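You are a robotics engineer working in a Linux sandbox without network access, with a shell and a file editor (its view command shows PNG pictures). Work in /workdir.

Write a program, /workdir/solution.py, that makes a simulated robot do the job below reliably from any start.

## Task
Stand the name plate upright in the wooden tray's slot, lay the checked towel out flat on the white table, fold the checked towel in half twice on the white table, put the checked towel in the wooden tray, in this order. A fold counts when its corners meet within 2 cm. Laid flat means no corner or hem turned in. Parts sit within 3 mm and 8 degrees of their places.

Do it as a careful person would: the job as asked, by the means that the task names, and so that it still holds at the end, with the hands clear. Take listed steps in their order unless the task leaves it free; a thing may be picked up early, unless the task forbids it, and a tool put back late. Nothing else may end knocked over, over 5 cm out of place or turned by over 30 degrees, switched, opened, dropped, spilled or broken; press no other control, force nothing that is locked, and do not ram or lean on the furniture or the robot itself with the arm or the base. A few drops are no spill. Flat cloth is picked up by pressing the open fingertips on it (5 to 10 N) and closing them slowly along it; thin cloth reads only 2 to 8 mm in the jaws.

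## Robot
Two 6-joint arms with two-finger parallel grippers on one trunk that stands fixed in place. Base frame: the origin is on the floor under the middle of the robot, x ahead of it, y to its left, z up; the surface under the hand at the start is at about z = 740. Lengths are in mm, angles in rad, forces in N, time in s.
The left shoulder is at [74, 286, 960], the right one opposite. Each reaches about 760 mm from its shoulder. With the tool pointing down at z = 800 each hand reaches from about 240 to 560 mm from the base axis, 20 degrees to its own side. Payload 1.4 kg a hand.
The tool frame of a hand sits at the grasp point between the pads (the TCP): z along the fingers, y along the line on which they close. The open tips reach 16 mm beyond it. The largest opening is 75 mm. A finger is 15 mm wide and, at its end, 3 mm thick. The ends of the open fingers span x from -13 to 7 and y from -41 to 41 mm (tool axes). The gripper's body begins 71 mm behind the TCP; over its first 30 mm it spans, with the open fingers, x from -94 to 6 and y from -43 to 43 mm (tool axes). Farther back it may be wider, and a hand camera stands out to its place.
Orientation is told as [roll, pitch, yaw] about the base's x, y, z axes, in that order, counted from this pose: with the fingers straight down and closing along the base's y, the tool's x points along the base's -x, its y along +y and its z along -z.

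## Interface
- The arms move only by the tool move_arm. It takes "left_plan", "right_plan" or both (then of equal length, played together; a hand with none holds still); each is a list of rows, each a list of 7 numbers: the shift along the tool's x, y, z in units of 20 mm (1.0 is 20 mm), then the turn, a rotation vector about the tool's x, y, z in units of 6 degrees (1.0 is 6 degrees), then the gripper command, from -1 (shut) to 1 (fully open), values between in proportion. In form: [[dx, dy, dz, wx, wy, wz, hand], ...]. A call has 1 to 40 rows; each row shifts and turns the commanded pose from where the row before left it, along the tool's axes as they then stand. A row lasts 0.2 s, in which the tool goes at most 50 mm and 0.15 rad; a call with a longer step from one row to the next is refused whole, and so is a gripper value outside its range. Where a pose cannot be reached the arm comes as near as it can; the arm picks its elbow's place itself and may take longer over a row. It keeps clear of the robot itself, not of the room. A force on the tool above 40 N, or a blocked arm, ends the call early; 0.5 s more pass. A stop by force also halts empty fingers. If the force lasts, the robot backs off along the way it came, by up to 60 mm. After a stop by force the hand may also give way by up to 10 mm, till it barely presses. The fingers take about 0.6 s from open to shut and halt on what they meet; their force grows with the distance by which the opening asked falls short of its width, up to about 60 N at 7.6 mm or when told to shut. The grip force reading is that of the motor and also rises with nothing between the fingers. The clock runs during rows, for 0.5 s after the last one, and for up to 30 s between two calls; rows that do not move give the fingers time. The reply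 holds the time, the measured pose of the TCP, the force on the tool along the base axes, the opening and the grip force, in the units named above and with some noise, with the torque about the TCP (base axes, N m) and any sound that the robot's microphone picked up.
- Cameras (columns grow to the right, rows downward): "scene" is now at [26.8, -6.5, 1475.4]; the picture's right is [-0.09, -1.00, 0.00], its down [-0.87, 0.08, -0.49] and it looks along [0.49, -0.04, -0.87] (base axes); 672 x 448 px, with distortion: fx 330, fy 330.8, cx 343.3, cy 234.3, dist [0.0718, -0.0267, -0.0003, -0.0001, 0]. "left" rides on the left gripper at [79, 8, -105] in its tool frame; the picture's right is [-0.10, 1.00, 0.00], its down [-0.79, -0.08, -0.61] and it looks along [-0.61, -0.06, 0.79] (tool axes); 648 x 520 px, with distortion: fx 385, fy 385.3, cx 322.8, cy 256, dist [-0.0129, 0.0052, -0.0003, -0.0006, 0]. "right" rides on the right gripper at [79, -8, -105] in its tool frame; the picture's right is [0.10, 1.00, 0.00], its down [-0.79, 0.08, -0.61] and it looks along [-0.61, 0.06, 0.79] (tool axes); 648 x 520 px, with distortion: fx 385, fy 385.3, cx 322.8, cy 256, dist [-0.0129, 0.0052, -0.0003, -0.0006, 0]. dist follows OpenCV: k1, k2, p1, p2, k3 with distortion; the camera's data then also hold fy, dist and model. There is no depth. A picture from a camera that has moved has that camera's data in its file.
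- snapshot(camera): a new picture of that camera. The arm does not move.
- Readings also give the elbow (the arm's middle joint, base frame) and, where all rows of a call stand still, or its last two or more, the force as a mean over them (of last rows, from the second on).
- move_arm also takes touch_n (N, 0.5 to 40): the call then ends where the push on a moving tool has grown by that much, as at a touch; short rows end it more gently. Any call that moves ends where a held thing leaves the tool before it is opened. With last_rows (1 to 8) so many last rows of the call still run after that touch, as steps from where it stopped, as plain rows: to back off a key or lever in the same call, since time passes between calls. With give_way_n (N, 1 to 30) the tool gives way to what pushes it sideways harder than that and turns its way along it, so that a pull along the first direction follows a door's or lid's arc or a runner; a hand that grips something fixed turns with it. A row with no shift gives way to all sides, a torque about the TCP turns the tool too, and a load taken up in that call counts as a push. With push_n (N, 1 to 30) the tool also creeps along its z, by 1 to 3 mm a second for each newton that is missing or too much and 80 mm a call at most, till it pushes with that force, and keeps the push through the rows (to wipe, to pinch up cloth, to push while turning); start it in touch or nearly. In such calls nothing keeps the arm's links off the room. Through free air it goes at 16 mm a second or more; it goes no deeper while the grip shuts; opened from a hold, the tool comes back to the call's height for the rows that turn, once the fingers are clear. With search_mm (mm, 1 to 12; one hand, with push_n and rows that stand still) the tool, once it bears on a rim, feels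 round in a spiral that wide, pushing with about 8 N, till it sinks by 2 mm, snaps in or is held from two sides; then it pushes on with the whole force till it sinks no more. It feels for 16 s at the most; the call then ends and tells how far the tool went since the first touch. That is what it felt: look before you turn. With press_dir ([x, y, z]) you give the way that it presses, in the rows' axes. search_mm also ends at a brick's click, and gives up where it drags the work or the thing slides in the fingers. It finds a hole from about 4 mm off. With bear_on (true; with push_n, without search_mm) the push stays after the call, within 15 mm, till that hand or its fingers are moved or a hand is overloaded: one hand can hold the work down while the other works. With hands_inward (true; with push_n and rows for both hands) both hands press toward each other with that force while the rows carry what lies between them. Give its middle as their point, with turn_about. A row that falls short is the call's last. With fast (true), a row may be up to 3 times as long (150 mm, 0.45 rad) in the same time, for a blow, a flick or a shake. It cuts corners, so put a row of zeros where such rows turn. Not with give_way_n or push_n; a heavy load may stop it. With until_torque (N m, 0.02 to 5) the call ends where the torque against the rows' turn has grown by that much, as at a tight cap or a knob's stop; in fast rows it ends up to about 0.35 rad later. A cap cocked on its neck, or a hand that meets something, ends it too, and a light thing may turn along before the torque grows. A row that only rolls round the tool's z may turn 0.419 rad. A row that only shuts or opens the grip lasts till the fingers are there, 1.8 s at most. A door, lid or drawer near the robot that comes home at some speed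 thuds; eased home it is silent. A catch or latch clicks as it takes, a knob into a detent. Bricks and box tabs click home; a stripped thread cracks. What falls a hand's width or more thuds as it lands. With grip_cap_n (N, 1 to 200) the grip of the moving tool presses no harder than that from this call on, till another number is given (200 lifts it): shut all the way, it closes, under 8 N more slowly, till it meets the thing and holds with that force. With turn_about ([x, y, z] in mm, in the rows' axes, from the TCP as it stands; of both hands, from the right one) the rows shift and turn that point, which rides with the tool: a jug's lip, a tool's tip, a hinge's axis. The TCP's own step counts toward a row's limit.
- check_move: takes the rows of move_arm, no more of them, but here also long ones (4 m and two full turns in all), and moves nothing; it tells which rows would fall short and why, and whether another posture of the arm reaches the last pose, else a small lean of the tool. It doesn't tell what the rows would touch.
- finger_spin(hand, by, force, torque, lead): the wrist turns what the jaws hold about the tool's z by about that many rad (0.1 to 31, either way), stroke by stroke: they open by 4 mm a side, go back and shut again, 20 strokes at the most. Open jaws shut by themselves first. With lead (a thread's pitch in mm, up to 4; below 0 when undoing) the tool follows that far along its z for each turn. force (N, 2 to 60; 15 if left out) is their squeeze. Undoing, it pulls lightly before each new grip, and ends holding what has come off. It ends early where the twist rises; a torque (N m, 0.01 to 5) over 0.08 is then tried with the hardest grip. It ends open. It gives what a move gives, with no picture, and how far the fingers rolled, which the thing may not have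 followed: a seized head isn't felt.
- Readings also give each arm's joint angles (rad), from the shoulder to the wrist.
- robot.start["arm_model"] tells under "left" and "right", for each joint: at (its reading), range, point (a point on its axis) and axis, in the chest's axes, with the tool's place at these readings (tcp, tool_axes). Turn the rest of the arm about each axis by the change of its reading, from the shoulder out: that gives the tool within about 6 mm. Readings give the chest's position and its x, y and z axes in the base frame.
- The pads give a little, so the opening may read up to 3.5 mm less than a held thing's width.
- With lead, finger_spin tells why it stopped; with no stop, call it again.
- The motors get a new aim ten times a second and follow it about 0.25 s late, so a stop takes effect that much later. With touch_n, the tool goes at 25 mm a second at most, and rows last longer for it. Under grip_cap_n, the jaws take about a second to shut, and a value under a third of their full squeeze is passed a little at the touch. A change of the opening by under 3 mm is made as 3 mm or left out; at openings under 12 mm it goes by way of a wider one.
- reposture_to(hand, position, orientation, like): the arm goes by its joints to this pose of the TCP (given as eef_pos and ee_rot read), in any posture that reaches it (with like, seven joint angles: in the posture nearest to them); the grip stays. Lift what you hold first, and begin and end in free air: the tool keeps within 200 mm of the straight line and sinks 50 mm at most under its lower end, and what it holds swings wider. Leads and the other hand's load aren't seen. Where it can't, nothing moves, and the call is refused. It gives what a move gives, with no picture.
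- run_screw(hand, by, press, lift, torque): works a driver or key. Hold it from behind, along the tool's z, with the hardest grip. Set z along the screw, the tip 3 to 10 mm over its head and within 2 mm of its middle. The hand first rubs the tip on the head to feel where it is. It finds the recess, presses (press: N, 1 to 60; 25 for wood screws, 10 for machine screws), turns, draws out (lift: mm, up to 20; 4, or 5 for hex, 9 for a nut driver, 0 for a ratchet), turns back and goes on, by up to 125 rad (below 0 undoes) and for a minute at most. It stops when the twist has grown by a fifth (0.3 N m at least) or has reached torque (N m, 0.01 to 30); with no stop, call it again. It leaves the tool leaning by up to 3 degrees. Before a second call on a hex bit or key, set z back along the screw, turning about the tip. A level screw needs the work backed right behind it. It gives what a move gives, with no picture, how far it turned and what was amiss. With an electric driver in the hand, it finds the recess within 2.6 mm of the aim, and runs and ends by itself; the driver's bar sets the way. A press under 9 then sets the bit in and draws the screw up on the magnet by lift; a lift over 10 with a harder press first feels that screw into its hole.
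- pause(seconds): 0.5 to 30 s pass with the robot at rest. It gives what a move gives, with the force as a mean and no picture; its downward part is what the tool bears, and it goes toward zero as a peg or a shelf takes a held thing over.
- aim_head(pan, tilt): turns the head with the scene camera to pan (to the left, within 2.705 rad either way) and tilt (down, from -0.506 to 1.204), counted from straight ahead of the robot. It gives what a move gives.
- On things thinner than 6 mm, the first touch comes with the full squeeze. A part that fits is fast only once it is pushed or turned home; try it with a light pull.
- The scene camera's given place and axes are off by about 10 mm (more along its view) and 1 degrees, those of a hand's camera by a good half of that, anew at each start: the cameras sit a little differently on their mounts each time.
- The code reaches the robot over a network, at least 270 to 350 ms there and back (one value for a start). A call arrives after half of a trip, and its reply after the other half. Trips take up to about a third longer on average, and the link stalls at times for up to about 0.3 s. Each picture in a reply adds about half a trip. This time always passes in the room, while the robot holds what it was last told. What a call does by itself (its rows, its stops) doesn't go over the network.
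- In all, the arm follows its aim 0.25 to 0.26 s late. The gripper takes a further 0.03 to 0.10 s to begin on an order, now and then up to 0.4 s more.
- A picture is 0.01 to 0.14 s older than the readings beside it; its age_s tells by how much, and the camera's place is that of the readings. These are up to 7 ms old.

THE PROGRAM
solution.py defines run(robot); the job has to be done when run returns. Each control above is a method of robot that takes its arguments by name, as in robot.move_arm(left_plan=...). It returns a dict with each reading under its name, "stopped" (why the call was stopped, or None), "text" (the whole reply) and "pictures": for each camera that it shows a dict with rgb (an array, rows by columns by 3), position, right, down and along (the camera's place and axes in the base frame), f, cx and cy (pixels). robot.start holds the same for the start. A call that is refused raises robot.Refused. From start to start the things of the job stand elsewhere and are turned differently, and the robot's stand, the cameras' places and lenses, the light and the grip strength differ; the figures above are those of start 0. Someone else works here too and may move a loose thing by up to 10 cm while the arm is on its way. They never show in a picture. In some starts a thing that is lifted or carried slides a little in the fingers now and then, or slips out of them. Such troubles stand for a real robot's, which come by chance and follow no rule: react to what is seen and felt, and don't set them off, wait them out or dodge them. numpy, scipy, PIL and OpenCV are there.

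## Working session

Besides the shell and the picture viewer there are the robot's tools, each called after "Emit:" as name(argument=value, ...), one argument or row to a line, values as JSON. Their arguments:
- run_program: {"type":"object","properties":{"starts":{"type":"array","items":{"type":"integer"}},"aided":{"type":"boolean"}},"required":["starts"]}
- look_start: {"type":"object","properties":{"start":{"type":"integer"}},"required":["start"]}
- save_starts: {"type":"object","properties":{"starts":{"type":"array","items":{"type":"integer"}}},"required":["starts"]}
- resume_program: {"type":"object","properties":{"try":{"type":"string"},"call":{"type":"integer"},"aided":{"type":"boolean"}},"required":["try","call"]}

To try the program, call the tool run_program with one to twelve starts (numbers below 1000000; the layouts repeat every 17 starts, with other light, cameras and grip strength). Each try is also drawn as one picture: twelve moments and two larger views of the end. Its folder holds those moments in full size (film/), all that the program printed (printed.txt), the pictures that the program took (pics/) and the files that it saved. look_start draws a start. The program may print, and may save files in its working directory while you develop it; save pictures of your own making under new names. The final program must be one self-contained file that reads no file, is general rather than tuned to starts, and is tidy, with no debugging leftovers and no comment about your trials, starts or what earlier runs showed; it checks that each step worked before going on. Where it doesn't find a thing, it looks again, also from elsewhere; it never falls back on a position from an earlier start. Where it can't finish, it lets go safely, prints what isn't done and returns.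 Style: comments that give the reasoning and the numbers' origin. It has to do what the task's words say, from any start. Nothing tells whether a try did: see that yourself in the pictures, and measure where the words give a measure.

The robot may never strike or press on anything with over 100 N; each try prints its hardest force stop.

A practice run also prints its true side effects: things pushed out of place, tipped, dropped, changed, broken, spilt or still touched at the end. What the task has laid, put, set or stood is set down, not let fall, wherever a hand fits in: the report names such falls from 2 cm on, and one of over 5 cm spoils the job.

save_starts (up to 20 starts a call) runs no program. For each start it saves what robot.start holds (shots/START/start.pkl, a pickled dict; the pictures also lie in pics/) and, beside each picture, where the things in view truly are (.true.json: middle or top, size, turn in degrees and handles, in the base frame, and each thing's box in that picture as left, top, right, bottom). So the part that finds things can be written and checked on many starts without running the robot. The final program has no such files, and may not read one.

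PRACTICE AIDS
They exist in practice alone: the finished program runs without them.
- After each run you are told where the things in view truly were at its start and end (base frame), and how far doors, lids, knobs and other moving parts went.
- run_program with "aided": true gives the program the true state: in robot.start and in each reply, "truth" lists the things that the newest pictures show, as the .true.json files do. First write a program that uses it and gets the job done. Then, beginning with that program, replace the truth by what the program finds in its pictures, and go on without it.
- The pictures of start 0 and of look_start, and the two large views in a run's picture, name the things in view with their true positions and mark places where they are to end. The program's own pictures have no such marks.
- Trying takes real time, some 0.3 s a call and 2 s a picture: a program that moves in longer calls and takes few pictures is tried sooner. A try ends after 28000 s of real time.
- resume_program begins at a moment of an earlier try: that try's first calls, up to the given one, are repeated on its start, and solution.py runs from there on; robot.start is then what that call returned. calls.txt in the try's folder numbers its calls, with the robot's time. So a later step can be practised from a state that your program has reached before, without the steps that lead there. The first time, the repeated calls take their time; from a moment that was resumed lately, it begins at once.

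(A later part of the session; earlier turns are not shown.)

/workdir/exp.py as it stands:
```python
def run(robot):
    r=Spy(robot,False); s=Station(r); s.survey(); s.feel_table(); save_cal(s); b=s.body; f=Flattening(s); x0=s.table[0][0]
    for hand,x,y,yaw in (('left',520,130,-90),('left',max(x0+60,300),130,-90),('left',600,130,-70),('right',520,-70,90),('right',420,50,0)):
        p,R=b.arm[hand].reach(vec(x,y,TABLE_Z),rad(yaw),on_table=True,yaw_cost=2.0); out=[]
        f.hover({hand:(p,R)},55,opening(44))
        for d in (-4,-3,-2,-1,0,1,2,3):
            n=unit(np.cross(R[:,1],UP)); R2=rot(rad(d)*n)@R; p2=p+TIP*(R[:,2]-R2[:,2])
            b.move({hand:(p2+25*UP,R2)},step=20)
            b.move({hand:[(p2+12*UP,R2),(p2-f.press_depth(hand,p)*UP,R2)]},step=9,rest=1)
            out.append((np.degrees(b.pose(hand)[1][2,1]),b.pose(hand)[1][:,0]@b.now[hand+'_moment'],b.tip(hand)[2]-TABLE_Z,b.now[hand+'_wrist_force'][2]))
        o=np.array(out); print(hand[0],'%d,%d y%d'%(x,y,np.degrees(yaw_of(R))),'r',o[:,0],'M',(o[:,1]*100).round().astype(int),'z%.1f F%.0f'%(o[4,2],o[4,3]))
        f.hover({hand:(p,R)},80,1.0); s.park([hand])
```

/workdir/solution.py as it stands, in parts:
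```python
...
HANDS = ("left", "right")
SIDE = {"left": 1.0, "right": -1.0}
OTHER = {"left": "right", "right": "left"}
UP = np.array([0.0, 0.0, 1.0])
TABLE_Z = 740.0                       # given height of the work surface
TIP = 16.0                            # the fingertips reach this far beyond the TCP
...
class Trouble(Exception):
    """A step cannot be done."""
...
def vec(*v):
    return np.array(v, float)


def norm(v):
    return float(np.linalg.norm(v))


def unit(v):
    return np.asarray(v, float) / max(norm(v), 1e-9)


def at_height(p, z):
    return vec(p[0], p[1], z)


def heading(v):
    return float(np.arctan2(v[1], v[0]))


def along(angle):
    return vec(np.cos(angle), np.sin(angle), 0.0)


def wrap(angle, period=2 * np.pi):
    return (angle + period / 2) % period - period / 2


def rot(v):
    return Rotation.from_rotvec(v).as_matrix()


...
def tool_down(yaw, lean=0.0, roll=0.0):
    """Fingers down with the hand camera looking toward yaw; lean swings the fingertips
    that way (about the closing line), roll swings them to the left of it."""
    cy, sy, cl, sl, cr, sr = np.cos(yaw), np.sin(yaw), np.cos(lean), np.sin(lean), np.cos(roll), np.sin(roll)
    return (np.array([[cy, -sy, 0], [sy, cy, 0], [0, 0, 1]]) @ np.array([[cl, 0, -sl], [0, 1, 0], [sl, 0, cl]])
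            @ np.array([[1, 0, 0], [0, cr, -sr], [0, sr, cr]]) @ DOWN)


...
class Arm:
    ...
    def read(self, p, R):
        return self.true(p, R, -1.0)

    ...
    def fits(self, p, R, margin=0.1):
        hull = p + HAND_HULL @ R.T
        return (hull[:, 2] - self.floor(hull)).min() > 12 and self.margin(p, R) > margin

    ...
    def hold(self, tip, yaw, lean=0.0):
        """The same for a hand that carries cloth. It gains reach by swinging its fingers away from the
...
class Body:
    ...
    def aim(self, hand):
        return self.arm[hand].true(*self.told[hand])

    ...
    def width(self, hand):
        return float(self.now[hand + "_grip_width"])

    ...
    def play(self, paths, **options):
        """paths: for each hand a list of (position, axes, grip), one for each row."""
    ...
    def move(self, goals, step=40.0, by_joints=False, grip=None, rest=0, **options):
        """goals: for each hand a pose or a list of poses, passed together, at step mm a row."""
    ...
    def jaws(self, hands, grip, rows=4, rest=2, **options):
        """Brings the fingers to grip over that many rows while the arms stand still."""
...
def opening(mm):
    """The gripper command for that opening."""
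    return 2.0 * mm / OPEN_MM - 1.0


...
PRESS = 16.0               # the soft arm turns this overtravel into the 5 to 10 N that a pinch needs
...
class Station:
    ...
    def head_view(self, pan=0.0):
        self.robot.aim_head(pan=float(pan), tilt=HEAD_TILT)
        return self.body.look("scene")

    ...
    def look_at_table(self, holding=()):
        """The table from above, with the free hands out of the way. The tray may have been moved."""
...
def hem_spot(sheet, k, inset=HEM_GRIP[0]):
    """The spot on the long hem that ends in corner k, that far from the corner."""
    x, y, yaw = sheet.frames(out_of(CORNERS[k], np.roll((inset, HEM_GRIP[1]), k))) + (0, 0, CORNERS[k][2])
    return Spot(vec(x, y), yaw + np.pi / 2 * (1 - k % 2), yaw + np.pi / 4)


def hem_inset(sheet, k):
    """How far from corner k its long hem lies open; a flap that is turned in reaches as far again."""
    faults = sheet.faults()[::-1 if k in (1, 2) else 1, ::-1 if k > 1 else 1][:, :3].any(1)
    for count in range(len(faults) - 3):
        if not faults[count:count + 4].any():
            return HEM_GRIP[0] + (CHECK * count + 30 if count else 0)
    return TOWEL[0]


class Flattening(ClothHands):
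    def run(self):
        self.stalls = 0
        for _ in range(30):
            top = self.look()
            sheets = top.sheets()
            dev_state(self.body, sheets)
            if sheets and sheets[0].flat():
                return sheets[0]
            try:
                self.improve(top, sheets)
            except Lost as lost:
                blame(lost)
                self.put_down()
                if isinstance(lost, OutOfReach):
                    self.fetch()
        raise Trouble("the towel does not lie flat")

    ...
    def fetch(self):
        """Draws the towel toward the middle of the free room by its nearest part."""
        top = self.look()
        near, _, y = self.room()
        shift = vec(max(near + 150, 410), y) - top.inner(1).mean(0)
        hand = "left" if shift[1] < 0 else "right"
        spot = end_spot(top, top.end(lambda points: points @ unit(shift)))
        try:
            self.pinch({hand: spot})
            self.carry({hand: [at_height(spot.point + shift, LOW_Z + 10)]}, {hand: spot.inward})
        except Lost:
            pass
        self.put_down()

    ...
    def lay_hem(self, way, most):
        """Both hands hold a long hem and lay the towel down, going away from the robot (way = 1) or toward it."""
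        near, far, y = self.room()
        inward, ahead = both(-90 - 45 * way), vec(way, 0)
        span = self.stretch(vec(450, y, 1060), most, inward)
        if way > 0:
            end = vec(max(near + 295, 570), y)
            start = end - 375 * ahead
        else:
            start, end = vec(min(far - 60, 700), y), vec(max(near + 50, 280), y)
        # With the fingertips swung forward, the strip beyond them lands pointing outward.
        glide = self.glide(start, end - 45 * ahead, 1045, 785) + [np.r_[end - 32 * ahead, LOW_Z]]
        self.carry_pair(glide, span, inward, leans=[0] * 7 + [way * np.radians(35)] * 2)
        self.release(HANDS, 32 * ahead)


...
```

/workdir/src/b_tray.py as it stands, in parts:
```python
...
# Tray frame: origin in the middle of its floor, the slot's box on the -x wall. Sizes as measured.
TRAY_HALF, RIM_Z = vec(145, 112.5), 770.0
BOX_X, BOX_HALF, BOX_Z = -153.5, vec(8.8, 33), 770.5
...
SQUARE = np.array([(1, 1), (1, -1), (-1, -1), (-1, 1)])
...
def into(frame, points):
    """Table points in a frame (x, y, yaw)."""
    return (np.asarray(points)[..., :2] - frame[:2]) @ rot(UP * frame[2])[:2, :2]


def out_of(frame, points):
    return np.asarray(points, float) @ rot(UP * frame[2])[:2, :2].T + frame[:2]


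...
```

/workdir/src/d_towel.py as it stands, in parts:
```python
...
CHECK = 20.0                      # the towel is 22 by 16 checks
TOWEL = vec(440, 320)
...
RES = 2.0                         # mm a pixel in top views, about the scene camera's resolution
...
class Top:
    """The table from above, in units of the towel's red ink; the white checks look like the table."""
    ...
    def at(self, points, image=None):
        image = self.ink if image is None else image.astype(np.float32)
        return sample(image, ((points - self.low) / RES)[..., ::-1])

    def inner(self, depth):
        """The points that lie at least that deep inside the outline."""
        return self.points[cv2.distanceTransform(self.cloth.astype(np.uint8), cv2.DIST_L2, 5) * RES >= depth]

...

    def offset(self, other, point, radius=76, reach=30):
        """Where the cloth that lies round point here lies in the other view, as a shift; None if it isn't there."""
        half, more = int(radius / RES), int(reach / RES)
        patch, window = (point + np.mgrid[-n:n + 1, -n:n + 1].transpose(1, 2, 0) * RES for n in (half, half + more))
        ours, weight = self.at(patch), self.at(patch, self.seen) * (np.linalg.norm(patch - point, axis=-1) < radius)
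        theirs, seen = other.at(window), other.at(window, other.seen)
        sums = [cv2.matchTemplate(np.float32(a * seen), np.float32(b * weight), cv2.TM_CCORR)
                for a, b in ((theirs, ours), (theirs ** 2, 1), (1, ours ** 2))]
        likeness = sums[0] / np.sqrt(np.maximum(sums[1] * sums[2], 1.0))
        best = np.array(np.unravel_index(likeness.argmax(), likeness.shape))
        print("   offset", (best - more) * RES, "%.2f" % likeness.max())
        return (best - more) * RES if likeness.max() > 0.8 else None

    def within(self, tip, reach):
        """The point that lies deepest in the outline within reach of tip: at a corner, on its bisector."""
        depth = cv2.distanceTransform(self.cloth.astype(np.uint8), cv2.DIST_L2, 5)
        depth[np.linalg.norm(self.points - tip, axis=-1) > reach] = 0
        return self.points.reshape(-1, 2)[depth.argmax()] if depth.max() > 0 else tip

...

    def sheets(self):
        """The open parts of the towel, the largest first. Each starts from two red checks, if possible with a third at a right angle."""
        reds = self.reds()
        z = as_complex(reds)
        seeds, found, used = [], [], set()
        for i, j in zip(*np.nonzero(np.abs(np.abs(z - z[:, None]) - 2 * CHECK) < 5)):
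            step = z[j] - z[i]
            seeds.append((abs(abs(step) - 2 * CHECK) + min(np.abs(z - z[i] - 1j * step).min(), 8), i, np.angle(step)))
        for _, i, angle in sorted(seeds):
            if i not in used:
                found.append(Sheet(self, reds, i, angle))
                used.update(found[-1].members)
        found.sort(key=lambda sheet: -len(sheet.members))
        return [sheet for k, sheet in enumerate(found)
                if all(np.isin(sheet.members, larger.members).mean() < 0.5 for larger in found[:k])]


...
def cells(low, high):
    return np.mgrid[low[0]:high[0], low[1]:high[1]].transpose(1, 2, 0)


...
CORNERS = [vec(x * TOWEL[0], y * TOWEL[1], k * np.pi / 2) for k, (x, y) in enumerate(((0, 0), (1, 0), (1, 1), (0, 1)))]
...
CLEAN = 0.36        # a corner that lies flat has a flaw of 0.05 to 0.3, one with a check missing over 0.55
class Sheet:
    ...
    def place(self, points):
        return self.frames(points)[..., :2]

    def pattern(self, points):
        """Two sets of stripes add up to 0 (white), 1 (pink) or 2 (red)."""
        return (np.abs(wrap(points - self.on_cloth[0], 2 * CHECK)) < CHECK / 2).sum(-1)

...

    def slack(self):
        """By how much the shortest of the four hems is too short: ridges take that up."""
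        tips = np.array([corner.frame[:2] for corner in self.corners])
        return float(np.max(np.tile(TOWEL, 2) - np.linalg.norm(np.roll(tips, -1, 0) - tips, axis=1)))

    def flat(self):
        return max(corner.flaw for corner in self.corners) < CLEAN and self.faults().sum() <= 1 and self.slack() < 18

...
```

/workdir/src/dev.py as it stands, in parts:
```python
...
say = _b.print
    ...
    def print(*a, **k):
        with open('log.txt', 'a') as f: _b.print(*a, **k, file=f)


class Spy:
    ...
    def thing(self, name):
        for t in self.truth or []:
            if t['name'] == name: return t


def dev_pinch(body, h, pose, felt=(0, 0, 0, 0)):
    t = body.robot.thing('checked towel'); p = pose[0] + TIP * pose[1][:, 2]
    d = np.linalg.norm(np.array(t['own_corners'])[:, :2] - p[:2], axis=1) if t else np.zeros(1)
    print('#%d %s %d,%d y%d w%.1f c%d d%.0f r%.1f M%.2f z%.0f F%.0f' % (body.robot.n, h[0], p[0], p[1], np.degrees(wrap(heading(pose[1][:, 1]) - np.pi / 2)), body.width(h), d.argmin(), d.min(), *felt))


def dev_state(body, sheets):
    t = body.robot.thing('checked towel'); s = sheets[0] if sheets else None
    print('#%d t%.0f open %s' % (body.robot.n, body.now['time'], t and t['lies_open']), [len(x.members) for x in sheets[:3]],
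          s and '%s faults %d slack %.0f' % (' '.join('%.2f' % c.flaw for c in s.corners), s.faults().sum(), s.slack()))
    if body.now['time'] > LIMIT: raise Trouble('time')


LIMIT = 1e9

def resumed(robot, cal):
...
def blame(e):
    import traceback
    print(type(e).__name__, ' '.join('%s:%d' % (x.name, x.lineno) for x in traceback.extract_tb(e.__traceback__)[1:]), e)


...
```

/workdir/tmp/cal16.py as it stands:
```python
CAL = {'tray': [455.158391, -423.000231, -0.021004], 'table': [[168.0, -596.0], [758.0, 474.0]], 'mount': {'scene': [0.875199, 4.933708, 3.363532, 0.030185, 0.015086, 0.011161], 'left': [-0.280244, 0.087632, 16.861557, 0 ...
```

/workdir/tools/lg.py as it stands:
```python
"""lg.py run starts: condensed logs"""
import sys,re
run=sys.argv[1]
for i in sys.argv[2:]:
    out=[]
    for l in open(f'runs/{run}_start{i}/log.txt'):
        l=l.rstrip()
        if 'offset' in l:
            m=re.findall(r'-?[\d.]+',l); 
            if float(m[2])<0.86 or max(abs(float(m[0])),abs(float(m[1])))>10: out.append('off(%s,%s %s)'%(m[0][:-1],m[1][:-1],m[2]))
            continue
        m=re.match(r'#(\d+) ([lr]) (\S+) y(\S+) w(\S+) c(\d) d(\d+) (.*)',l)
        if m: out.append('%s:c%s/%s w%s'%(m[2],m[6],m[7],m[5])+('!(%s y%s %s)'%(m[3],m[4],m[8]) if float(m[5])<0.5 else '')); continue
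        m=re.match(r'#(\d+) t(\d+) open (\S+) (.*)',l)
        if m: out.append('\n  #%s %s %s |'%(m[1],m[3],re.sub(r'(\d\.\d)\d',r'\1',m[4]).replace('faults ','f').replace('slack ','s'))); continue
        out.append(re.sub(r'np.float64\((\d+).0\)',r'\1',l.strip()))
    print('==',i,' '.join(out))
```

```bash
cd /workdir; python - <<'E'
import re
s=open('src/d_towel.py').read()
a=s.index('    def offset('); b=s.index('    def within(')
s=s[:a]+'''    def offset(self, other, point, guess, radius, reach):
        """Where the cloth that lies round point here lies in the other view: the shift, within reach of
        guess, and how alike the two then look (0 to 1)."""
        half, more = int(radius / RES), int(reach / RES)
        patch, window = (point + cells((-n, -n), (n + 1, n + 1)) * RES for n in (half, half + more))
        ours, weight = self.at(patch), self.at(patch, self.seen) * (np.linalg.norm(patch - point, axis=-1) < radius)
        theirs, seen = other.at(window + guess), other.at(window + guess, other.seen)
        sums = [cv2.matchTemplate(np.float32(a * seen), np.float32(b * weight), cv2.TM_CCORR)
                for a, b in ((theirs, ours), (theirs ** 2, 1), (1, ours ** 2))]
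        likeness = sums[0] / np.sqrt(np.maximum(sums[1] * sums[2], 1.0))
        best = np.array(np.unravel_index(likeness.argmax(), likeness.shape))
        print("   offset", guess + (best - more) * RES, "%.2f" % likeness.max(), radius)
        return guess + (best - more) * RES, likeness.max()

'''+s[b:]
s=s.replace('''    def sheets(self):
        """The open parts of the towel, the largest first. Each starts from two red checks, if possible with a third at a right angle."""
        reds = self.reds()
''','''    def sheets(self, reds=None):
        """The open parts of the towel, the largest first. Each starts from two red checks, if possible with a third at a right angle."""
        reds = self.reds() if reds is None else reds
''')
a=s.index('    def slack(')
s=s[:a]+'''    def scale(self):
        """How large a mm of flat cloth shows, along and across: the camera's calibration leaves about 2 percent."""
        steps, runs = self.on_cloth[:, None] - self.on_cloth, np.linalg.norm(self.on_table[:, None] - self.on_table, axis=-1)
        return vec(*(np.median(np.r_[runs[(steps == step).all(-1)] / (2 * CHECK), 1.0]) for step in 2 * CHECK * np.eye(2)))

    def slack(self):
        """By how much the shortest of the four hems is too short: ridges take that up."""
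        tips = np.array([corner.frame[:2] for corner in self.corners])
        return float(np.max(np.tile(TOWEL * self.scale(), 2) - np.linalg.norm(np.roll(tips, -1, 0) - tips, axis=1)))

    def white_corner(self):
        return int(np.argmin([self.pattern(out_of(corner, (CHECK / 2, CHECK / 2))) for corner in CORNERS]))

    def nicked(self, k, close, shift):
        """Whether a close view lacks ink at the tip of corner k, against the same piece of each hem two checks on."""
        tip, shares = cells((2, -4), (16, 5)).reshape(-1, 2) * 2 + 1.0, []
        for order in (1, -1):
            pieces = (out_of(CORNERS[k], (tip + (on, 0))[:, ::order]) for on in (0, 2 * CHECK))
            ours, usual = (close.at(self.place(piece) + shift).sum() for piece in pieces)
            shares.append(ours / max(usual, 10))
        print("   nick", k, "%.2f %.2f" % tuple(shares))
        return np.mean(shares) < 0.6

    def outline(self):
        """The frame (x, y, yaw) in the middle of all that shows ink, and its size along and across the checks."""
        frame = self.frames(self.on_cloth.mean(0))
        points = into(frame, self.top.points[self.top.cloth & (self.top.ink > 0.6)])
        low, high = np.percentile(points, (0.2, 99.8), axis=0)
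        return np.r_[out_of(frame, (low + high) / 2), frame[2]], (high - low + RES) / self.scale()
'''
open('src/d_towel.py','w').write(s)
E
cat > src/k_cloth.py <<'E'


# ---------------------------------------------------------------- handling cloth

PINCH_MM = 44.0          # narrower jaws raise too low a pleat to hold
INSET = 44.0             # along a corner's bisector: both fingertips are then well on the cloth
HEM_GRIP = vec(14, 32)   # from the side and from the held hem: the sides then hang straight
LOW_Z = TABLE_Z + 15     # fingertips at the end of a lay-down
STRIP_Z = TABLE_Z + 45   # down to here the strip of cloth beyond the fingers hangs free
MIN_SPAN = 250.0         # the grippers' bodies, turned to each other, need this much

# Where to pinch, the heading along which the jaws are to close, and the heading toward the towel's middle.
Spot = namedtuple("Spot", "point closing inward")


class Lost(Exception):
    """The towel isn't in the hand, or not where it was seen: look again."""


class OutOfReach(Lost):
    """No pose of the hand gets to that spot."""


def both(angle):
    """A direction for the left hand and its mirror image for the right one."""
    return {hand: SIDE[hand] * np.radians(angle) for hand in HANDS}


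def yaw_of(R):
    return heading(R[:, 1]) - np.pi / 2


def shifted(spot, shift):
    return spot._replace(point=spot.point + shift)


def by_hand(spots):
    return dict(zip(HANDS, sorted(spots, key=lambda spot: -spot.point[1])))


def glide(start, end, high, low):
    """The way of a lay-down. It sinks at 45 degrees and then levels out, so that the hand outruns the cloth it pays out."""
    return [np.r_[start + s * (end - start), low + (high - low) * (1 - s) ** 1.4] for s in np.linspace(0, 1, 8)]


class ClothHands:
    """Pinches, stretches and lays down. The towel is stiff and keeps its creases, so each hand turns with
    the cloth it holds, and cloth is always laid down trailing: that draws it flat."""

    def __init__(self, station):
        self.station, self.body = station, station.body
        self.holds = {}          # hand: the direction toward the towel's middle, counted from the hand's yaw
        for arm in self.body.arm.values():
            arm.floor = self.floor

    def floor(self, points):
        """The height of the table, the tray, the name plate or the robot's stand, with some room round them."""
        stand = (points[..., 0] < 170) & (np.abs(points[..., 1]) < 420)
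        points = into(self.station.tray, points)
        tray, plate = (np.abs(points) < TRAY_HALF + 25).all(-1), (np.abs(points - (BOX_X, 0)) < (55, 75)).all(-1)
        return np.select([stand, plate, tray], [895, RIM_Z + 35, RIM_Z], TABLE_Z)

    def look(self):
        return self.station.look_at_table(self.holds)

    def room(self, half=TOWEL[0] / 2 + 40):
        """The table's near and far x, and the y nearest to the robot's that has that much free table on both sides."""
        (near, right), (far, left) = self.station.table
        rim = out_of(self.station.tray, TRAY_HALF * SQUARE)[:, 1]
        right, left = (right, rim.min()) if self.station.near == "left" else (rim.max(), left)
        spare = min(half, (left - right) / 2)
        return near, far, float(np.clip(0, right + spare, left - spare))

    def nearer_hand(self, point):
        return "left" if point[1] > 0 else "right"

    def pinch_pose(self, hand, spot):
        """Of the two yaws that close the jaws that way, the one whose camera looks at the cloth, if the wrist allows."""
        arm = self.body.arm[hand]
        azimuth = heading(spot.point - arm.base[:2])
        wish = azimuth + np.clip(wrap(spot.inward - azimuth), -0.3, 0.3)
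        yaw = wish + wrap(spot.closing + np.pi / 2 - wish, np.pi)
        pose = arm.reach(at_height(spot.point, TABLE_Z), yaw, on_table=True, yaw_cost=2.0)
        if pose is None:
            print("unreachable", hand, spot.point)
            raise OutOfReach
        return pose

    def hover(self, poses, height, grip):
        self.body.move({h: (p + height * UP, R) for h, (p, R) in poses.items()}, by_joints=True, grip=grip)

    def peer(self, spots, height):
        """Each hand's own view of its spot from that height; backing off keeps the spot between the fingers."""
        poses = {}
        for hand, spot in spots.items():
            p, R = self.pinch_pose(hand, spot)
            p, arm = p + height * UP, self.body.arm[hand]
            back = p - 0.6 * (height - 30) * along(yaw_of(R))
            poses[hand] = (back, R) if arm.fits(back, R, 0.05) else (p, R) if arm.fits(p, R, 0.03) else (
                arm.reach(at_height(spot.point, TABLE_Z + height), yaw_of(R)))
            if poses[hand] is None:
                raise OutOfReach
        self.hover(poses, 0, 1.0)
        return {hand: Top(self.body.look(hand), self.station.table, self.station.tray) for hand in spots}

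    def match(self, spots, top):
        """The scene camera is off by up to 20 mm, half the pattern's period. So each hand looks for the
        towel's outline from high up, and then for the checks round its spot. Returns the shifts and the close views."""
        shifts = dict.fromkeys(spots, vec(0, 0))
        for height, radius, reach in ((150, 240, 36), (30, 70, 14)):
            views = self.peer({h: shifted(spot, shifts[h]) for h, spot in spots.items()}, height)
            for hand, close in views.items():
                shifts[hand], likeness = top.offset(close, spots[hand].point, shifts[hand], radius, reach)
                if likeness < 0.76:
                    raise Lost
        return shifts, views

    def take(self, spots, top):
        shifts = self.match(spots, top)[0]
        self.pinch({hand: shifted(spot, shifts[hand]) for hand, spot in spots.items()})

    def press_depth(self, hand, p):
        """The arm is the softer the farther it reaches."""
        return PRESS + 0.06 * max(norm((p - self.body.arm[hand].base)[:2]) - 420, -60)

    def level(self, hands):
        """Half a degree of roll puts all the load on one fingertip, which then only drags the cloth. The
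        torque (0.15 N m or more) tells which one, so each hand rolls till it turns round."""
        body, sides = self.body, dict.fromkeys(hands, 0)
        for _ in range(5):
            goals = {}
            for hand, before in list(sides.items()):
                p, R = body.aim(hand)
                axis = unit(np.cross(UP, R[:, 1]))
                torque = axis @ body.now[hand + "_moment"]
                print("   level", hand[0], "%.2f" % torque)
                sides[hand] = side = np.sign(torque) * (abs(torque) > 0.08)
                if side:
                    axes = rot(np.radians(0.45 if side == -before else 0.9) * side * axis) @ R
                    goals[hand] = p + TIP * (R - axes)[:, 2], axes
                if side in (0, -before):
                    del sides[hand]
            if goals:
                body.move(goals, rest=int(bool(sides)))
            if not sides:
                return

    def pinch(self, spots):
        """Presses the open fingertips on the cloth and closes them along it."""
        body = self.body
        poses = {hand: self.pinch_pose(hand, spot) for hand, spot in spots.items()}
        self.hover(poses, np.clip(min(body.tip(hand)[2] for hand in spots) - TABLE_Z - 8, 22, 55), opening(PINCH_MM))
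        if body.move({h: [(p + 12 * UP, R), (p - self.press_depth(h, p) * UP, R)] for h, (p, R) in poses.items()},
                     step=9, rest=1) == "fell short":
            raise OutOfReach
        self.level(poses)
        felt = {h: (np.degrees(body.pose(h)[1][2, 1]), body.pose(h)[1][:, 0] @ body.now[h + "_moment"], body.tip(h)[2] - TABLE_Z, body.now[h + "_wrist_force"][2]) for h in poses}
        if body.jaws(poses, -1.0, rows=5):
            body.jaws(poses, -1.0, rows=2)          # a pleat that gives way can end the call early
        body.move({h: (p + 16 * UP, R) for h, (p, R) in poses.items()}, step=14)
        for hand, (p, R) in poses.items():
            dev_pinch(body, hand, poses[hand], felt[hand])
            if body.width(hand) > 0.5:
                self.holds[hand] = spots[hand].inward - yaw_of(R)
        if any(hand not in self.holds for hand in spots):
            raise Lost

    def carry(self, ways, inward, step=30):
        """Takes the fingertips along these ways, each hand turned so that its cloth points inward."""
        goals = {}
        for hand, way in ways.items():
            goals[hand] = [self.body.arm[hand].hold(tip, inward[hand] - self.holds[hand]) for tip in way]
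            if any(pose is None for pose in goals[hand]):
                print("no hold", hand, way)
                raise Lost
        stopped = self.body.move(goals, step=step, by_joints=True)
        if stopped: print("STOP", stopped, {h: self.body.tip(h).round() for h in ways}, self.body.now["text"].split("\n")[0][:150])
        if stopped or any(self.body.width(hand) < 0.3 for hand in ways):
            raise Lost

    def carry_pair(self, way, span, inward, step=25):
        self.carry({h: [middle + vec(0, SIDE[h] * span / 2, 0) for middle in way] for h in HANDS}, inward, step)

    def stretch(self, middle, most, inward):
        """Lifts the towel and moves the hands apart till it holds them back; returns that span."""
        body = self.body
        span = max(min(norm(body.tip("left") - body.tip("right")) - 15, most), MIN_SPAN)
        while True:
            self.carry_pair([middle], span, inward, step=30)
            lag = sum(SIDE[h] * (body.aim(h)[0] - body.pose(h)[0])[1] for h in HANDS)
            if lag > 12 or span >= most:
                print("  span %.0f lag %.0f" % (span, lag))
                return max(span - max(lag - 6, 0), MIN_SPAN)
            span = min(span + 22, most)

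    def release(self, slides, level=TABLE_Z, press=1.0):
        """The fingertips open while they press on the table: that spreads the pleat again. Sliding
        meanwhile, they spread it to that side only."""
        body, lands, strokes, ups = self.body, {}, {}, {}
        for hand, slide in slides.items():
            p, R = body.aim(hand)
            p, R = body.arm[hand].reach(at_height(p + TIP * R[:, 2] + slide, level), yaw_of(R),
                                        on_table=True, yaw_cost=2.0) or (p, R)
            down = p - press * (self.press_depth(hand, p) - 6) * UP
            lands[hand], ups[hand] = [(p - slide + 8 * UP, R), (down - slide, R)], (p + 60 * UP, R)
            strokes[hand] = [(down - max(1 - s, 0) * slide, R, opening(min(s + 0.2, 1) * (PINCH_MM + 8)))
                             for s in np.linspace(0, 1.2, 7)]
            self.holds.pop(hand, None)
        body.move(lands, step=9)
        body.play(strokes)
        body.move(ups, step=15)

    def set_down(self, hands, onward=0.0):
        """Lets go of hems or corners. The strip beyond the fingers hangs along them, so they swing
        outward first: it then lands pointing outward instead of being tucked under."""
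        body, goals, slides = self.body, {}, {}
        for hand in hands:
            p, R = body.aim(hand)
            out = along(yaw_of(R) - np.copysign(np.pi / 2, np.sin(self.holds[hand])))
            tips = p + TIP * R[:, 2], at_height(p + TIP * R[:, 2] + onward * out, LOW_Z)
            slides[hand] = 32 * out
            for tilt in np.radians((35, 25, 15)):
                axes = rot(tilt * np.cross(out, UP)) @ tool_down(yaw_of(R))
                poses = [(tip - TIP * axes[:, 2], axes) for tip in tips]
                if hand not in goals and all(body.arm[hand].fits(*pose) for pose in poses):
                    goals[hand] = poses
        if goals:
            body.move(goals, step=20, by_joints=True)
        self.release(slides)

    def put_down(self):
        """Lowers whatever the hands still hold to the table and lets go; empty hands rise clear of it."""
        body = self.body
        self.holds = {h: angle for h, angle in self.holds.items() if body.width(h) > 0.3}
        near, _, y = self.room()
        high = [h for h in self.holds if body.tip(h)[2] > STRIP_Z + 15]
        if high:
            tips = {h: vec(max(near + 100, 380), y + SIDE[h] * 150, STRIP_Z) for h in high}
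            body.move({h: body.arm[h].hold(tip, -SIDE[h] * np.pi / 4) for h, tip in tips.items()}, step=25, by_joints=True)
        if self.holds:
            self.set_down(list(self.holds))
        low = {h: body.pose(h) for h in HANDS if body.tip(h)[2] < STRIP_Z}
        if low:
            self.hover(low, 50, 1.0)

    def fold_along(self, sheet, v, way, end):
        """Both hands lift the towel by the line v mm from its hem 0-1 and lay it down, going away from
        the robot (way = 1) or toward it, with that line at x = end. The part that leads ends underneath."""
        frames = sheet.frames(vec((HEM_GRIP[0], v), (TOWEL[0] - HEM_GRIP[0], v)))
        self.take(by_hand(Spot(frame[:2], frame[2] + np.pi / 2, frame[2] + turn) for frame, turn in zip(frames, (0, np.pi))), sheet.top)
        y, hanging = self.room()[2], max(v, TOWEL[1] - v)
        span = self.stretch(vec(450, y, TABLE_Z + hanging + 25), TOWEL[0] - 16, both(-90))
        self.carry_pair(glide(vec(end - way * (hanging + 55), y), vec(end, y), TABLE_Z + hanging + 10, LOW_Z), span, both(-90))
        self.release(dict.fromkeys(HANDS, vec(way * PINCH_MM / 2, 0, 0)))
E
cat > src/l_flat.py <<'E'


# ---------------------------------------------------------------- step 2: laying the towel flat

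def corner_spot(frame, inset=INSET):
    inward = frame[2] + np.pi / 4
    return Spot(frame[:2] + inset * along(inward)[:2], inward, inward)


def end_spot(top, end):
    point = top.within(end, INSET)
    return Spot(point, heading(point - end), heading(point - end))


def clean_corners(sheets):
    return [corner for sheet in sheets for corner in sheet.corners if corner.flaw < CLEAN]


def hem_spot(sheet, k, inset):
    """The spot on the long hem that ends in corner k, that far from the corner."""
    x, y, yaw = sheet.frames(out_of(CORNERS[k], np.roll((inset, HEM_GRIP[1]), k))) + (0, 0, CORNERS[k][2])
    return Spot(vec(x, y), yaw + np.pi / 2 * (1 - k % 2), yaw + np.pi / 4)


def hem_inset(sheet, k):
    """How far from corner k its long hem lies open; a flap that is turned in reaches as far again."""
    faults = sheet.faults()[::-1 if k in (1, 2) else 1, ::-1 if k > 1 else 1][:, :3].any(1)
    for count in range(len(faults) - 3):
        if not faults[count:count + 4].any():
            return HEM_GRIP[0] + (CHECK * count + 30 if count else 0)
    return TOWEL[0]


class Flattening(ClothHands):
    """Looks, does what helps most, and looks again. A long hem is named by its first corner, 0 or 2."""

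    def run(self):
        losses, self.before = 0, np.inf          # the faults before the last pass
        for _ in range(24):
            top = self.look()
            sheets = top.sheets()
            dev_state(self.body, sheets)
            try:
                if losses > 1:
                    losses = 0
                    self.fetch(top)
                elif not sheets or len(sheets[0].members) < 36:
                    self.open_up(top, sheets)
                elif self.improve(sheets[0]):
                    return sheets[0]
                losses = 0
            except Lost as lost:
                blame(lost)
                self.put_down()
                losses += 1 + isinstance(lost, OutOfReach)
        raise Trouble("the towel does not lie flat")

    def improve(self, sheet):
        """One step with a towel that is largely open; True if it lies flat already."""
        faults, before, self.before = sheet.faults(), self.before, np.inf
        flawed = [k for k in range(4) if sheet.corners[k].flaw > CLEAN]
        if faults.sum() <= 6:
            for k in sorted(set(flawed) | {sheet.white_corner()}):          # a white tip needs the close look anyway
                state = self.brush(sheet, k)
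                if state == "tucked":
                    return self.turn_over(sheet, k - k % 2)
                if state == "brushed":
                    return self.hem_pass(sheet, k - k % 2, [HEM_GRIP[0]] * 2)
            if faults.sum() <= 1 + len(flawed) and sheet.slack() < 14:
                return True
        insets = [hem_inset(sheet, k) for k in range(4)]
        hem = min((0, 2), key=lambda k: insets[k] + insets[k + 1] + 0.05 * sheet.corners[k].frame[0])
        print("  insets", insets)
        if faults.sum() > 0.7 * before and not faults[[0, 1, -2, -1]][:, :8:1] [:, :].any() if hem == 0 else faults.sum() > 0.7 * before and not faults[[0, 1, -2, -1]][:, 8:].any():
            return self.turn_over(sheet, 2 - hem)
        if TOWEL[0] - insets[hem] - insets[hem + 1] < MIN_SPAN:
            return self.open_up(sheet.top, [sheet])
        self.hem_pass(sheet, hem, insets[hem:hem + 2])
        self.before = faults.sum()

    def fetch(self, top):
        """Draws the towel toward the middle of the free room by its nearest part."""
        if not top.cloth.any():
            return
        near, _, y = self.room()
        shift = vec(max(near + 150, 410), y) - top.inner(1).mean(0)
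        spot = end_spot(top, top.end(lambda points: points @ unit(shift)))
        hand = self.nearer_hand(spot.point)
        spot = self.refine(hand, spot, top)
        self.pinch({hand: spot})
        self.carry({hand: [at_height(spot.point + shift, STRIP_Z)]}, {hand: spot.inward})
        self.set_down([hand])

    def refine(self, hand, spot, top):
        """The spot on a heap as the hand's own camera shows it: best of all, an open corner near it."""
        close = self.peer({hand: spot}, 70)[hand]
        corners = [c for c in clean_corners(close.sheets()) if norm(corner_spot(c.frame).point - spot.point) < 55]
        if corners:
            print("  corner", corner_spot(min(corners, key=lambda c: c.flaw).frame).point - spot.point)
            return corner_spot(min(corners, key=lambda c: c.flaw).frame)
        shift, likeness = top.offset(close, spot.point, vec(0, 0), 70, 18)
        if likeness < 0.6:
            raise Lost
        return shifted(spot, shift)

    def open_up(self, top, sheets):
        """From a heap to a roughly spread towel. It hangs from one corner and is laid down toward that
        hand's side; the other hand takes the end that trails, which is a corner too."""
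        hand, other = OTHER[self.station.near], self.station.near
        if not top.cloth.any():
            self.station.head_view(SIDE[hand] * 0.4)
            raise Lost
        base, middle, side = self.body.arm[hand].base[:2], top.inner(1).mean(0), SIDE[hand]
        spots = [corner_spot(corner.frame) for corner in clean_corners(sheets)] or [
            end_spot(top, top.end(lambda points: np.linalg.norm(points - middle, axis=1)))]
        self.pinch({hand: self.refine(hand, min(spots, key=lambda spot: norm(spot.point - base)), top)})
        x = max(self.room()[0] + 130, 400)
        way = glide(vec(x, -side * 40), vec(x, side * 460), TABLE_Z + 515, LOW_Z)[:5]
        self.carry({hand: [at_height(self.body.tip(hand), 900), way[0] + 15 * UP] + way[1:]}, both(-90))
        for last in (False, True):
            top = self.look()
            dev_state(self.body, top.sheets())
            try:
                if not top.cloth.any():
                    raise Lost
                self.pinch({other: self.refine(other, end_spot(top, top.end(lambda points: -side * points[:, 1])), top)})
                return self.lay_diagonal()
            except Lost:
                if last or other in self.holds:
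                    raise
                self.hover({other: self.body.pose(other)}, 50, 1.0)

    def lay_diagonal(self):
        """Held along its diagonal and laid down, the towel shows its other two corners as peaks.
        A long hem then runs from the upper peak to one of the hands, which need not let go."""
        near, far, y = self.room(norm(TOWEL) / 2 + 15)
        span = self.stretch(vec(430, y, 1030), 480, both(-90))
        self.carry_pair(glide(vec(min(far - 80, 650), y), vec(max(near + 45, 290), y), 1020, STRIP_Z), span, both(-90))
        top = self.look()
        dev_state(self.body, top.sheets())
        options = []
        for corner in clean_corners(top.sheets()[:1]):
            for axis, hand in enumerate(HANDS):
                run, off = np.roll(into(corner.frame, self.body.tip(hand)), axis)
                if 335 < run < 450 and -25 < off < 90:
                    options.append((run, hand, corner.frame, axis))
        if not options:
            return self.set_down(HANDS)
        run, hand, frame, axis = max(options, key=lambda option: option[0])
        print("  keep", hand, run)
        self.set_down([OTHER[hand]])
        self.take({OTHER[hand]: Spot(out_of(frame, np.roll(HEM_GRIP, axis)), frame[2] + np.pi / 2 * (1 - axis), frame[2] + np.pi / 4)}, top)
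        self.lay_hem(1, TOWEL[0] - 20)

    def hem_pass(self, sheet, hem, insets):
        """Lifts the towel by a long hem, so that whatever is turned in can fall open, and lays it down again."""
        spots = [hem_spot(sheet, hem + k, insets[k]) for k in range(2)]
        hands = by_hand(spots)
        overhang = (insets[0] - insets[1]) * (1 if hands["left"] is spots[0] else -1)
        self.take(hands, sheet.top)
        way = 1 if np.sin(hands["left"].inward - heading(hands["right"].point - hands["left"].point)) < 0 else -1
        self.lay_hem(way, TOWEL[0] - sum(insets) + 12, -overhang / 2)

    def lay_hem(self, way, most, aside=0.0):
        """Both hands hold a long hem and lay the towel down, going away from the robot (way = 1) or toward it."""
        near, far, y = self.room()
        inward, y = both(-90 - 45 * way), y + aside
        span = self.stretch(vec(450, y, 1060), most, inward)
        end = max(near + 260, 525) if way > 0 else max(near + 95, 325)
        start = end - 330 if way > 0 else min(far - 60, 700)
        self.carry_pair(glide(vec(start, y), vec(end, y), 1045, STRIP_Z), span, inward)
        self.set_down(HANDS, onward=13)

    def brush(self, sheet, k):
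        """Looks closely at corner k. A small flap is too light to fall open, so the shut fingers stroke it
        outward and press it down. Returns "open", "brushed" or, if that didn't help, "tucked" (under)."""
        spot, body = corner_spot(sheet.corners[k].frame, 13), self.body
        hand = self.nearer_hand(spot.point - sheet.place(TOWEL / 2))
        shifts, views = self.match({hand: shifted(spot, 10 * along(spot.inward)[:2])}, sheet.top)
        if not sheet.nicked(k, views[hand], shifts[hand]):
            return "open"
        p, R = self.pinch_pose(hand, shifted(spot, shifts[hand]))
        inside = p + 65 * along(spot.inward)
        body.move({hand: (inside + 45 * UP, R)}, grip=-1.0, rest=1)
        body.move({hand: [(inside + 5 * UP, R), (p + 5 * UP, R), (p - 10 * UP, R), (p + 30 * UP, R)]}, step=9)
        close = self.peer({hand: shifted(spot, shifts[hand] + 10 * along(spot.inward)[:2])}, 30)[hand]
        shift = sheet.top.offset(close, spot.point, shifts[hand], 70, 14)[0]
        return "tucked" if sheet.nicked(k, close, shift) else "brushed"

    def turn_over(self, sheet, hem):
        """What is tucked under stays so however the towel is laid down. A fold off the middle brings the
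        underside of that hem into the open, 100 mm wide; a pass from there leaves the towel turned over."""
        near = self.room()[0]
        way = 1 if sheet.place(vec(TOWEL[0] / 2, hem * TOWEL[1] / 2))[0] > sheet.place(TOWEL / 2)[0] else -1
        print("  turn over", hem, way)
        self.fold_along(sheet, TOWEL[1] / 2 + 50 * (1 - hem), way, max(near + 225, 490) if way > 0 else max(near + 50, 310))
        top = self.look()
        reds = top.reds()
        sheets = top.sheets(reds[way * reds[:, 0] < (way * reds[:, 0]).min() + 70]) if len(reds) else []
        dev_state(self.body, sheets)
        if not sheets:
            raise Lost
        sheet = sheets[0]
        hem = min((0, 2), key=lambda k: np.abs(sheet.on_cloth[:, 1] - k * TOWEL[1] / 2).mean())
        insets = [hem_inset(sheet, hem + k) for k in range(2)]
        for k in range(2):
            small = insets[k] < 100 and (sheet.corners[hem + k].flaw > CLEAN or hem + k == sheet.white_corner())
            if small and self.brush(sheet, hem + k) != "tucked":
                insets[k] = HEM_GRIP[0]
        if TOWEL[0] - sum(insets) >= MIN_SPAN:
            self.hem_pass(sheet, hem, insets)
E
python - <<'E'
s=open('/workdir/src/l_flat.py').read()
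a=s.index('        if faults.sum() > 0.7 * before and not'); b=s.index('            return self.turn_over(sheet, 2 - hem)')
s=s[:a]+'''        sides = faults[[0, 1, -2, -1], 4 * hem:4 * hem + 8]
        if faults.sum() > 0.7 * before and not sides.any():
'''+s[b:]
open('/workdir/src/l_flat.py','w').write(s)
E
cat > src/m_fold.py <<'E'


# ---------------------------------------------------------------- steps 3 and 4: folding, and into the tray

FOLDED = {1: TOWEL * (1, 0.5), 2: TOWEL / 2}


class Folding(ClothHands):
    """A flap flipped over by its corners keeps the creases of the pinch. So each fold is made by lifting the
    towel by the fold line and laying it down trailing; the corners then miss by twice the pinch's error."""

    def run(self):
        folds = 0
        for _ in range(10):
            try:
                if folds == 0:
                    self.fold_along(Flattening(self.station).run(), TOWEL[1] / 2, -1, max(self.room()[0] + 60, 340))
                else:
                    top, frame = self.packet(FOLDED[folds])
                    if frame is None:
                        folds = 0
                        continue
                    if folds == 2:
                        return self.stow(top, frame)
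                    self.fold_across(top, frame)
                folds += 1
            except Lost as lost:
                blame(lost)
                self.put_down()
        raise Trouble("the towel is not folded")

    def packet(self, size):
        """The view and the frame, x along its length, of the folded towel; None for the frame if it isn't of that
        size. Corners that miss by 20 mm make it 10 mm wider across the fold."""
        top = self.look()
        sheets = top.sheets()
        if not sheets:
            return top, None
        frame, seen = sheets[0].outline()
        if seen[0] < seen[1]:
            frame, seen = frame + (0, 0, np.pi / 2), seen[::-1]
        dev_fold(self.body, frame, seen, sheets[0])
        return top, frame if (np.abs(seen - size) < 16).all() else None

    def fold_across(self, top, frame):
        """One hand takes both layers in the middle, and turns the fold toward the robot."""
        hand, ahead = self.nearer_hand(frame), wrap(frame[2] + np.pi / 2, np.pi)
        self.take({hand: Spot(frame[:2], frame[2], ahead)}, top)
        near, _, y = self.room(FOLDED[2][1] / 2 + 70)
        end, height = vec(max(near + 70, 345), y), TABLE_Z + FOLDED[2][0]
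        self.carry({hand: [at_height(frame, height + 30)]}, {hand: ahead}, step=20)
        way = glide(end + (FOLDED[2][0] + 55, 0), end, height + 10, LOW_Z)
        self.carry({hand: [at_height(frame, height + 30), way[0] + 15 * UP] + way}, both(-90), step=20)
        self.release({hand: vec(-PINCH_MM / 2, 0, 0)})

    def stow(self, top, frame):
        """The hand on the tray's side takes all four layers behind the second fold, and lays them into the tray."""
        hand, ahead, tray = self.station.near, wrap(frame[2], np.pi), self.station.tray
        behind = FOLDED[2][0] / 2 - 40
        self.take({hand: Spot(frame[:2] - behind * along(ahead)[:2], ahead, ahead)}, top)
        end, height = out_of(tray, (-behind + PINCH_MM / 2, 0)), TRAY_FLOOR + FOLDED[2][0] - 40
        way = glide(out_of(tray, (TRAY_HALF[0] - 35, 0)), end, height + 5, TRAY_FLOOR + 22)
        self.carry({hand: [at_height(self.body.tip(hand), height + 70)]}, {hand: ahead}, step=20)
        self.carry({hand: [way[0] + 65 * UP] + way}, {hand: tray[2]}, step=20)
        self.release({hand: -PINCH_MM / 2 * along(tray[2])}, TRAY_FLOOR + 6, 0.0)
        self.look()
        dev_fold(self.body, tray, vec(0, 0), None)
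E
sed -i 's/^TRAY_HALF, RIM_Z = vec(145, 112.5), 770.0/TRAY_HALF, RIM_Z, TRAY_FLOOR = vec(145, 112.5), 770.0, 746.0/' src/b_tray.py
python - <<'E'
s=open('/workdir/src/dev.py').read()
s=s.replace('LIMIT = 1e9','''def dev_fold(body, frame, seen, sheet):
    t = body.robot.thing('checked towel'); c = np.array(t['own_corners']) if t else np.zeros((4, 3))
    print('#%d t%.0f FOLD' % (body.robot.n, body.now['time']), frame[:2].round(), np.degrees(frame[2]).round(), seen.round(), sheet and len(sheet.members), 'true',
          ' '.join('%d,%d,%d' % (*into(frame, q), q[2] - 741) for q in c), 'gaps', [int(norm(c[a] - c[b])) for a, b in ((0, 1), (2, 3), (0, 3), (1, 2), (0, 2), (1, 3))])


LIMIT = 1e9''')
open('/workdir/src/dev.py','w').write(s)
E
cat > tmp/e.py <<'E'
def run(robot):
    r,s=resumed(robot,CAL); f=Folding(s)
    try: f.run(); say('done',s.body.now['time'])
    except Exception as e: blame(e); say('not done', repr(e)); f.put_down()
LIMIT=480
E
cat tmp/cal16.py tmp/e.py > exp.py; tools/build.sh; python -m pyflakes solution.py 2>/dev/null | head; python -c "import ast;ast.parse(open('solution.py').read())"; sed -i 's/if .offset. in l:/if "level" in l: out.append("~"+l.split()[-1].replace("0.","")); continue\n        if "offset" in l:/' tools/lg.py; sed -i 's/^            if float(m\[2\])<0.86 or max(abs(float(m\[0\])),abs(float(m\[1\])))>10:/            if float(m[2])<0.86 or max(abs(float(m[0])),abs(float(m[1])))>int(__import__("os").environ.get("OFF",20)):/' tools/lg.py; grep -n "def sample" -A8 src/*.py | head -12
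```

```text
src/c_plate.py:18:def sample(image, pixels):
src/c_plate.py-19-    pixels = np.asarray(pixels, np.float32)
src/c_plate.py-20-    flat = pixels.reshape(-1, pixels.shape[-2], 2)
src/c_plate.py-21-    return cv2.remap(image, flat[..., 0], flat[..., 1], cv2.INTER_LINEAR,
src/c_plate.py-22-                     borderMode=cv2.BORDER_REPLICATE).reshape(pixels.shape[:-1])
src/c_plate.py-23-
src/c_plate.py-24-
src/c_plate.py-25-def likeness(a, b):
src/c_plate.py-26-    """Normalised correlation along the last axis."""
```

Emit:
resume_program(
  try="040_start16",
  call=94,
  aided=true,
)

```text
start 16: the program ran to its end; ended at 534 s after 144 calls; force stops 0; side effects: none; picture: runs/051_start16/film.png
truly, at the start (base frame, mm): name plate middle [251.0, -455.0, 768.0], turned -66.0 degrees; checked towel middle [447.0, 238.0, 759.0], its own corners [[408.0, 245.0, 741.0], [339.0, 164.0, 770.0], [445.0, 144.0, 741.0], [608.0, 287.0, 741.0]], 30% lying open; white table top [480.0, -55.0, 740.0], turned -90.0 degrees; linen tray top [470.0, -420.0, 746.0], turned -90.0 degrees; wooden tray middle [461.0, -420.0, 755.0], turned -90.0 degrees
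truly, at the end (base frame, mm): name plate middle [251.0, -455.0, 768.0], turned -66.0 degrees; checked towel middle [518.0, -417.0, 765.0], its own corners [[600.0, -389.0, 775.0], [529.0, -457.0, 747.0], [538.0, -265.0, 741.0], [556.0, -394.0, 748.0]], 24% lying open; white table top [480.0, -55.0, 740.0], turned -90.0 degrees; linen tray top [470.0, -420.0, 746.0], turned -90.0 degrees; wooden tray middle [461.0, -420.0, 755.0], turned -90.0 degrees
done 533.8
```

```bash
cd /workdir; OFF=0 python tools/lg.py 051 16
```

```text
== 16 
  #2 0.99 [87] 1.1 0.0 0.1 0.0 f1 s1 | off(-6,4 0.98) off(-6,6 0.99) nick 0 0.24 0.14 off(-6,4 0.98) nick 0 0.27 0.15 turn over 0 -1 off(-6,10 0.97) off(-2,14 0.96) off(0,8 0.98) off(-4,16 0.97) ~13 ~-12 ~07 ~-02 l:c2/99 w2.0 r:c1/111 w2.3 span 424 lag 14 
  #30 0.65 [21] 0.1 1.0 1.7 1.4 f102 s2 | off(-6,8 0.97) off(0,6 0.98) nick 1 0.09 0.16 off(2,6 0.97) nick 1 0.32 0.58 off(-4,8 0.96) off(-2,16 0.96) off(2,6 0.97) off(-2,14 0.97) ~14 ~-15 ~12 ~-11 ~-04 ~05 l:c3/59 w2.3 r:c1/29 w2.3 span 373 lag 17 
  #60 0.97 [85] 0.0 0.1 0.1 0.3 f6 s7 | off(-2,8 0.98) off(-2,8 0.98) nick 1 0.99 0.88 insets [14, 14, 14, 224] off(-8,12 0.98) off(-2,10 0.97) off(-2,8 0.98) off(-6,12 0.98) ~26 ~-21 ~19 ~04 ~-04 l:c2/19 w2.3 r:c1/22 w2.3 span 424 lag 16 
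  #86 1.0 [88] 0.1 0.1 0.1 0.1 f0 s2 | off(-2,8 0.98) off(-2,8 0.98) nick 1 1.12 1.07 off(-6,10 0.97) off(0,12 0.97) off(-2,8 0.98) off(-4,12 0.98) ~15 ~-09 ~12 ~-03 ~-01 l:c3/134 w2.0 r:c1/123 w2.6 span 424 lag 14 #111 t452 FOLD [429.  -7.] 90.0 [436. 160.] 44 true -206,-84,2 -204,-81,0 230,-67,0 218,-68,19 gaps [4, 22, 425, 435, 437, 423] off(-4,14 0.94) off(-4,16 0.97) ~06 r:c3/202 w3.2 #127 t492 FOLD [452. -17.] -176.0 [222. 169.] 24 true -114,-91,0 -119,-80,1 -110,-78,0 -65,-54,0 gaps [11, 50, 60, 9, 13, 60] off(-8,20 0.89) off(-14,20 0.90) ~-09 ~03 r:c3/151 w2.0 #144 t534 FOLD [ 454. -424.] -1.0 [0. 0.] None true 145,38,34 75,-31,6 80,160,0 101,32,7 gaps [102, 130, 51, 192, 142, 68]
```

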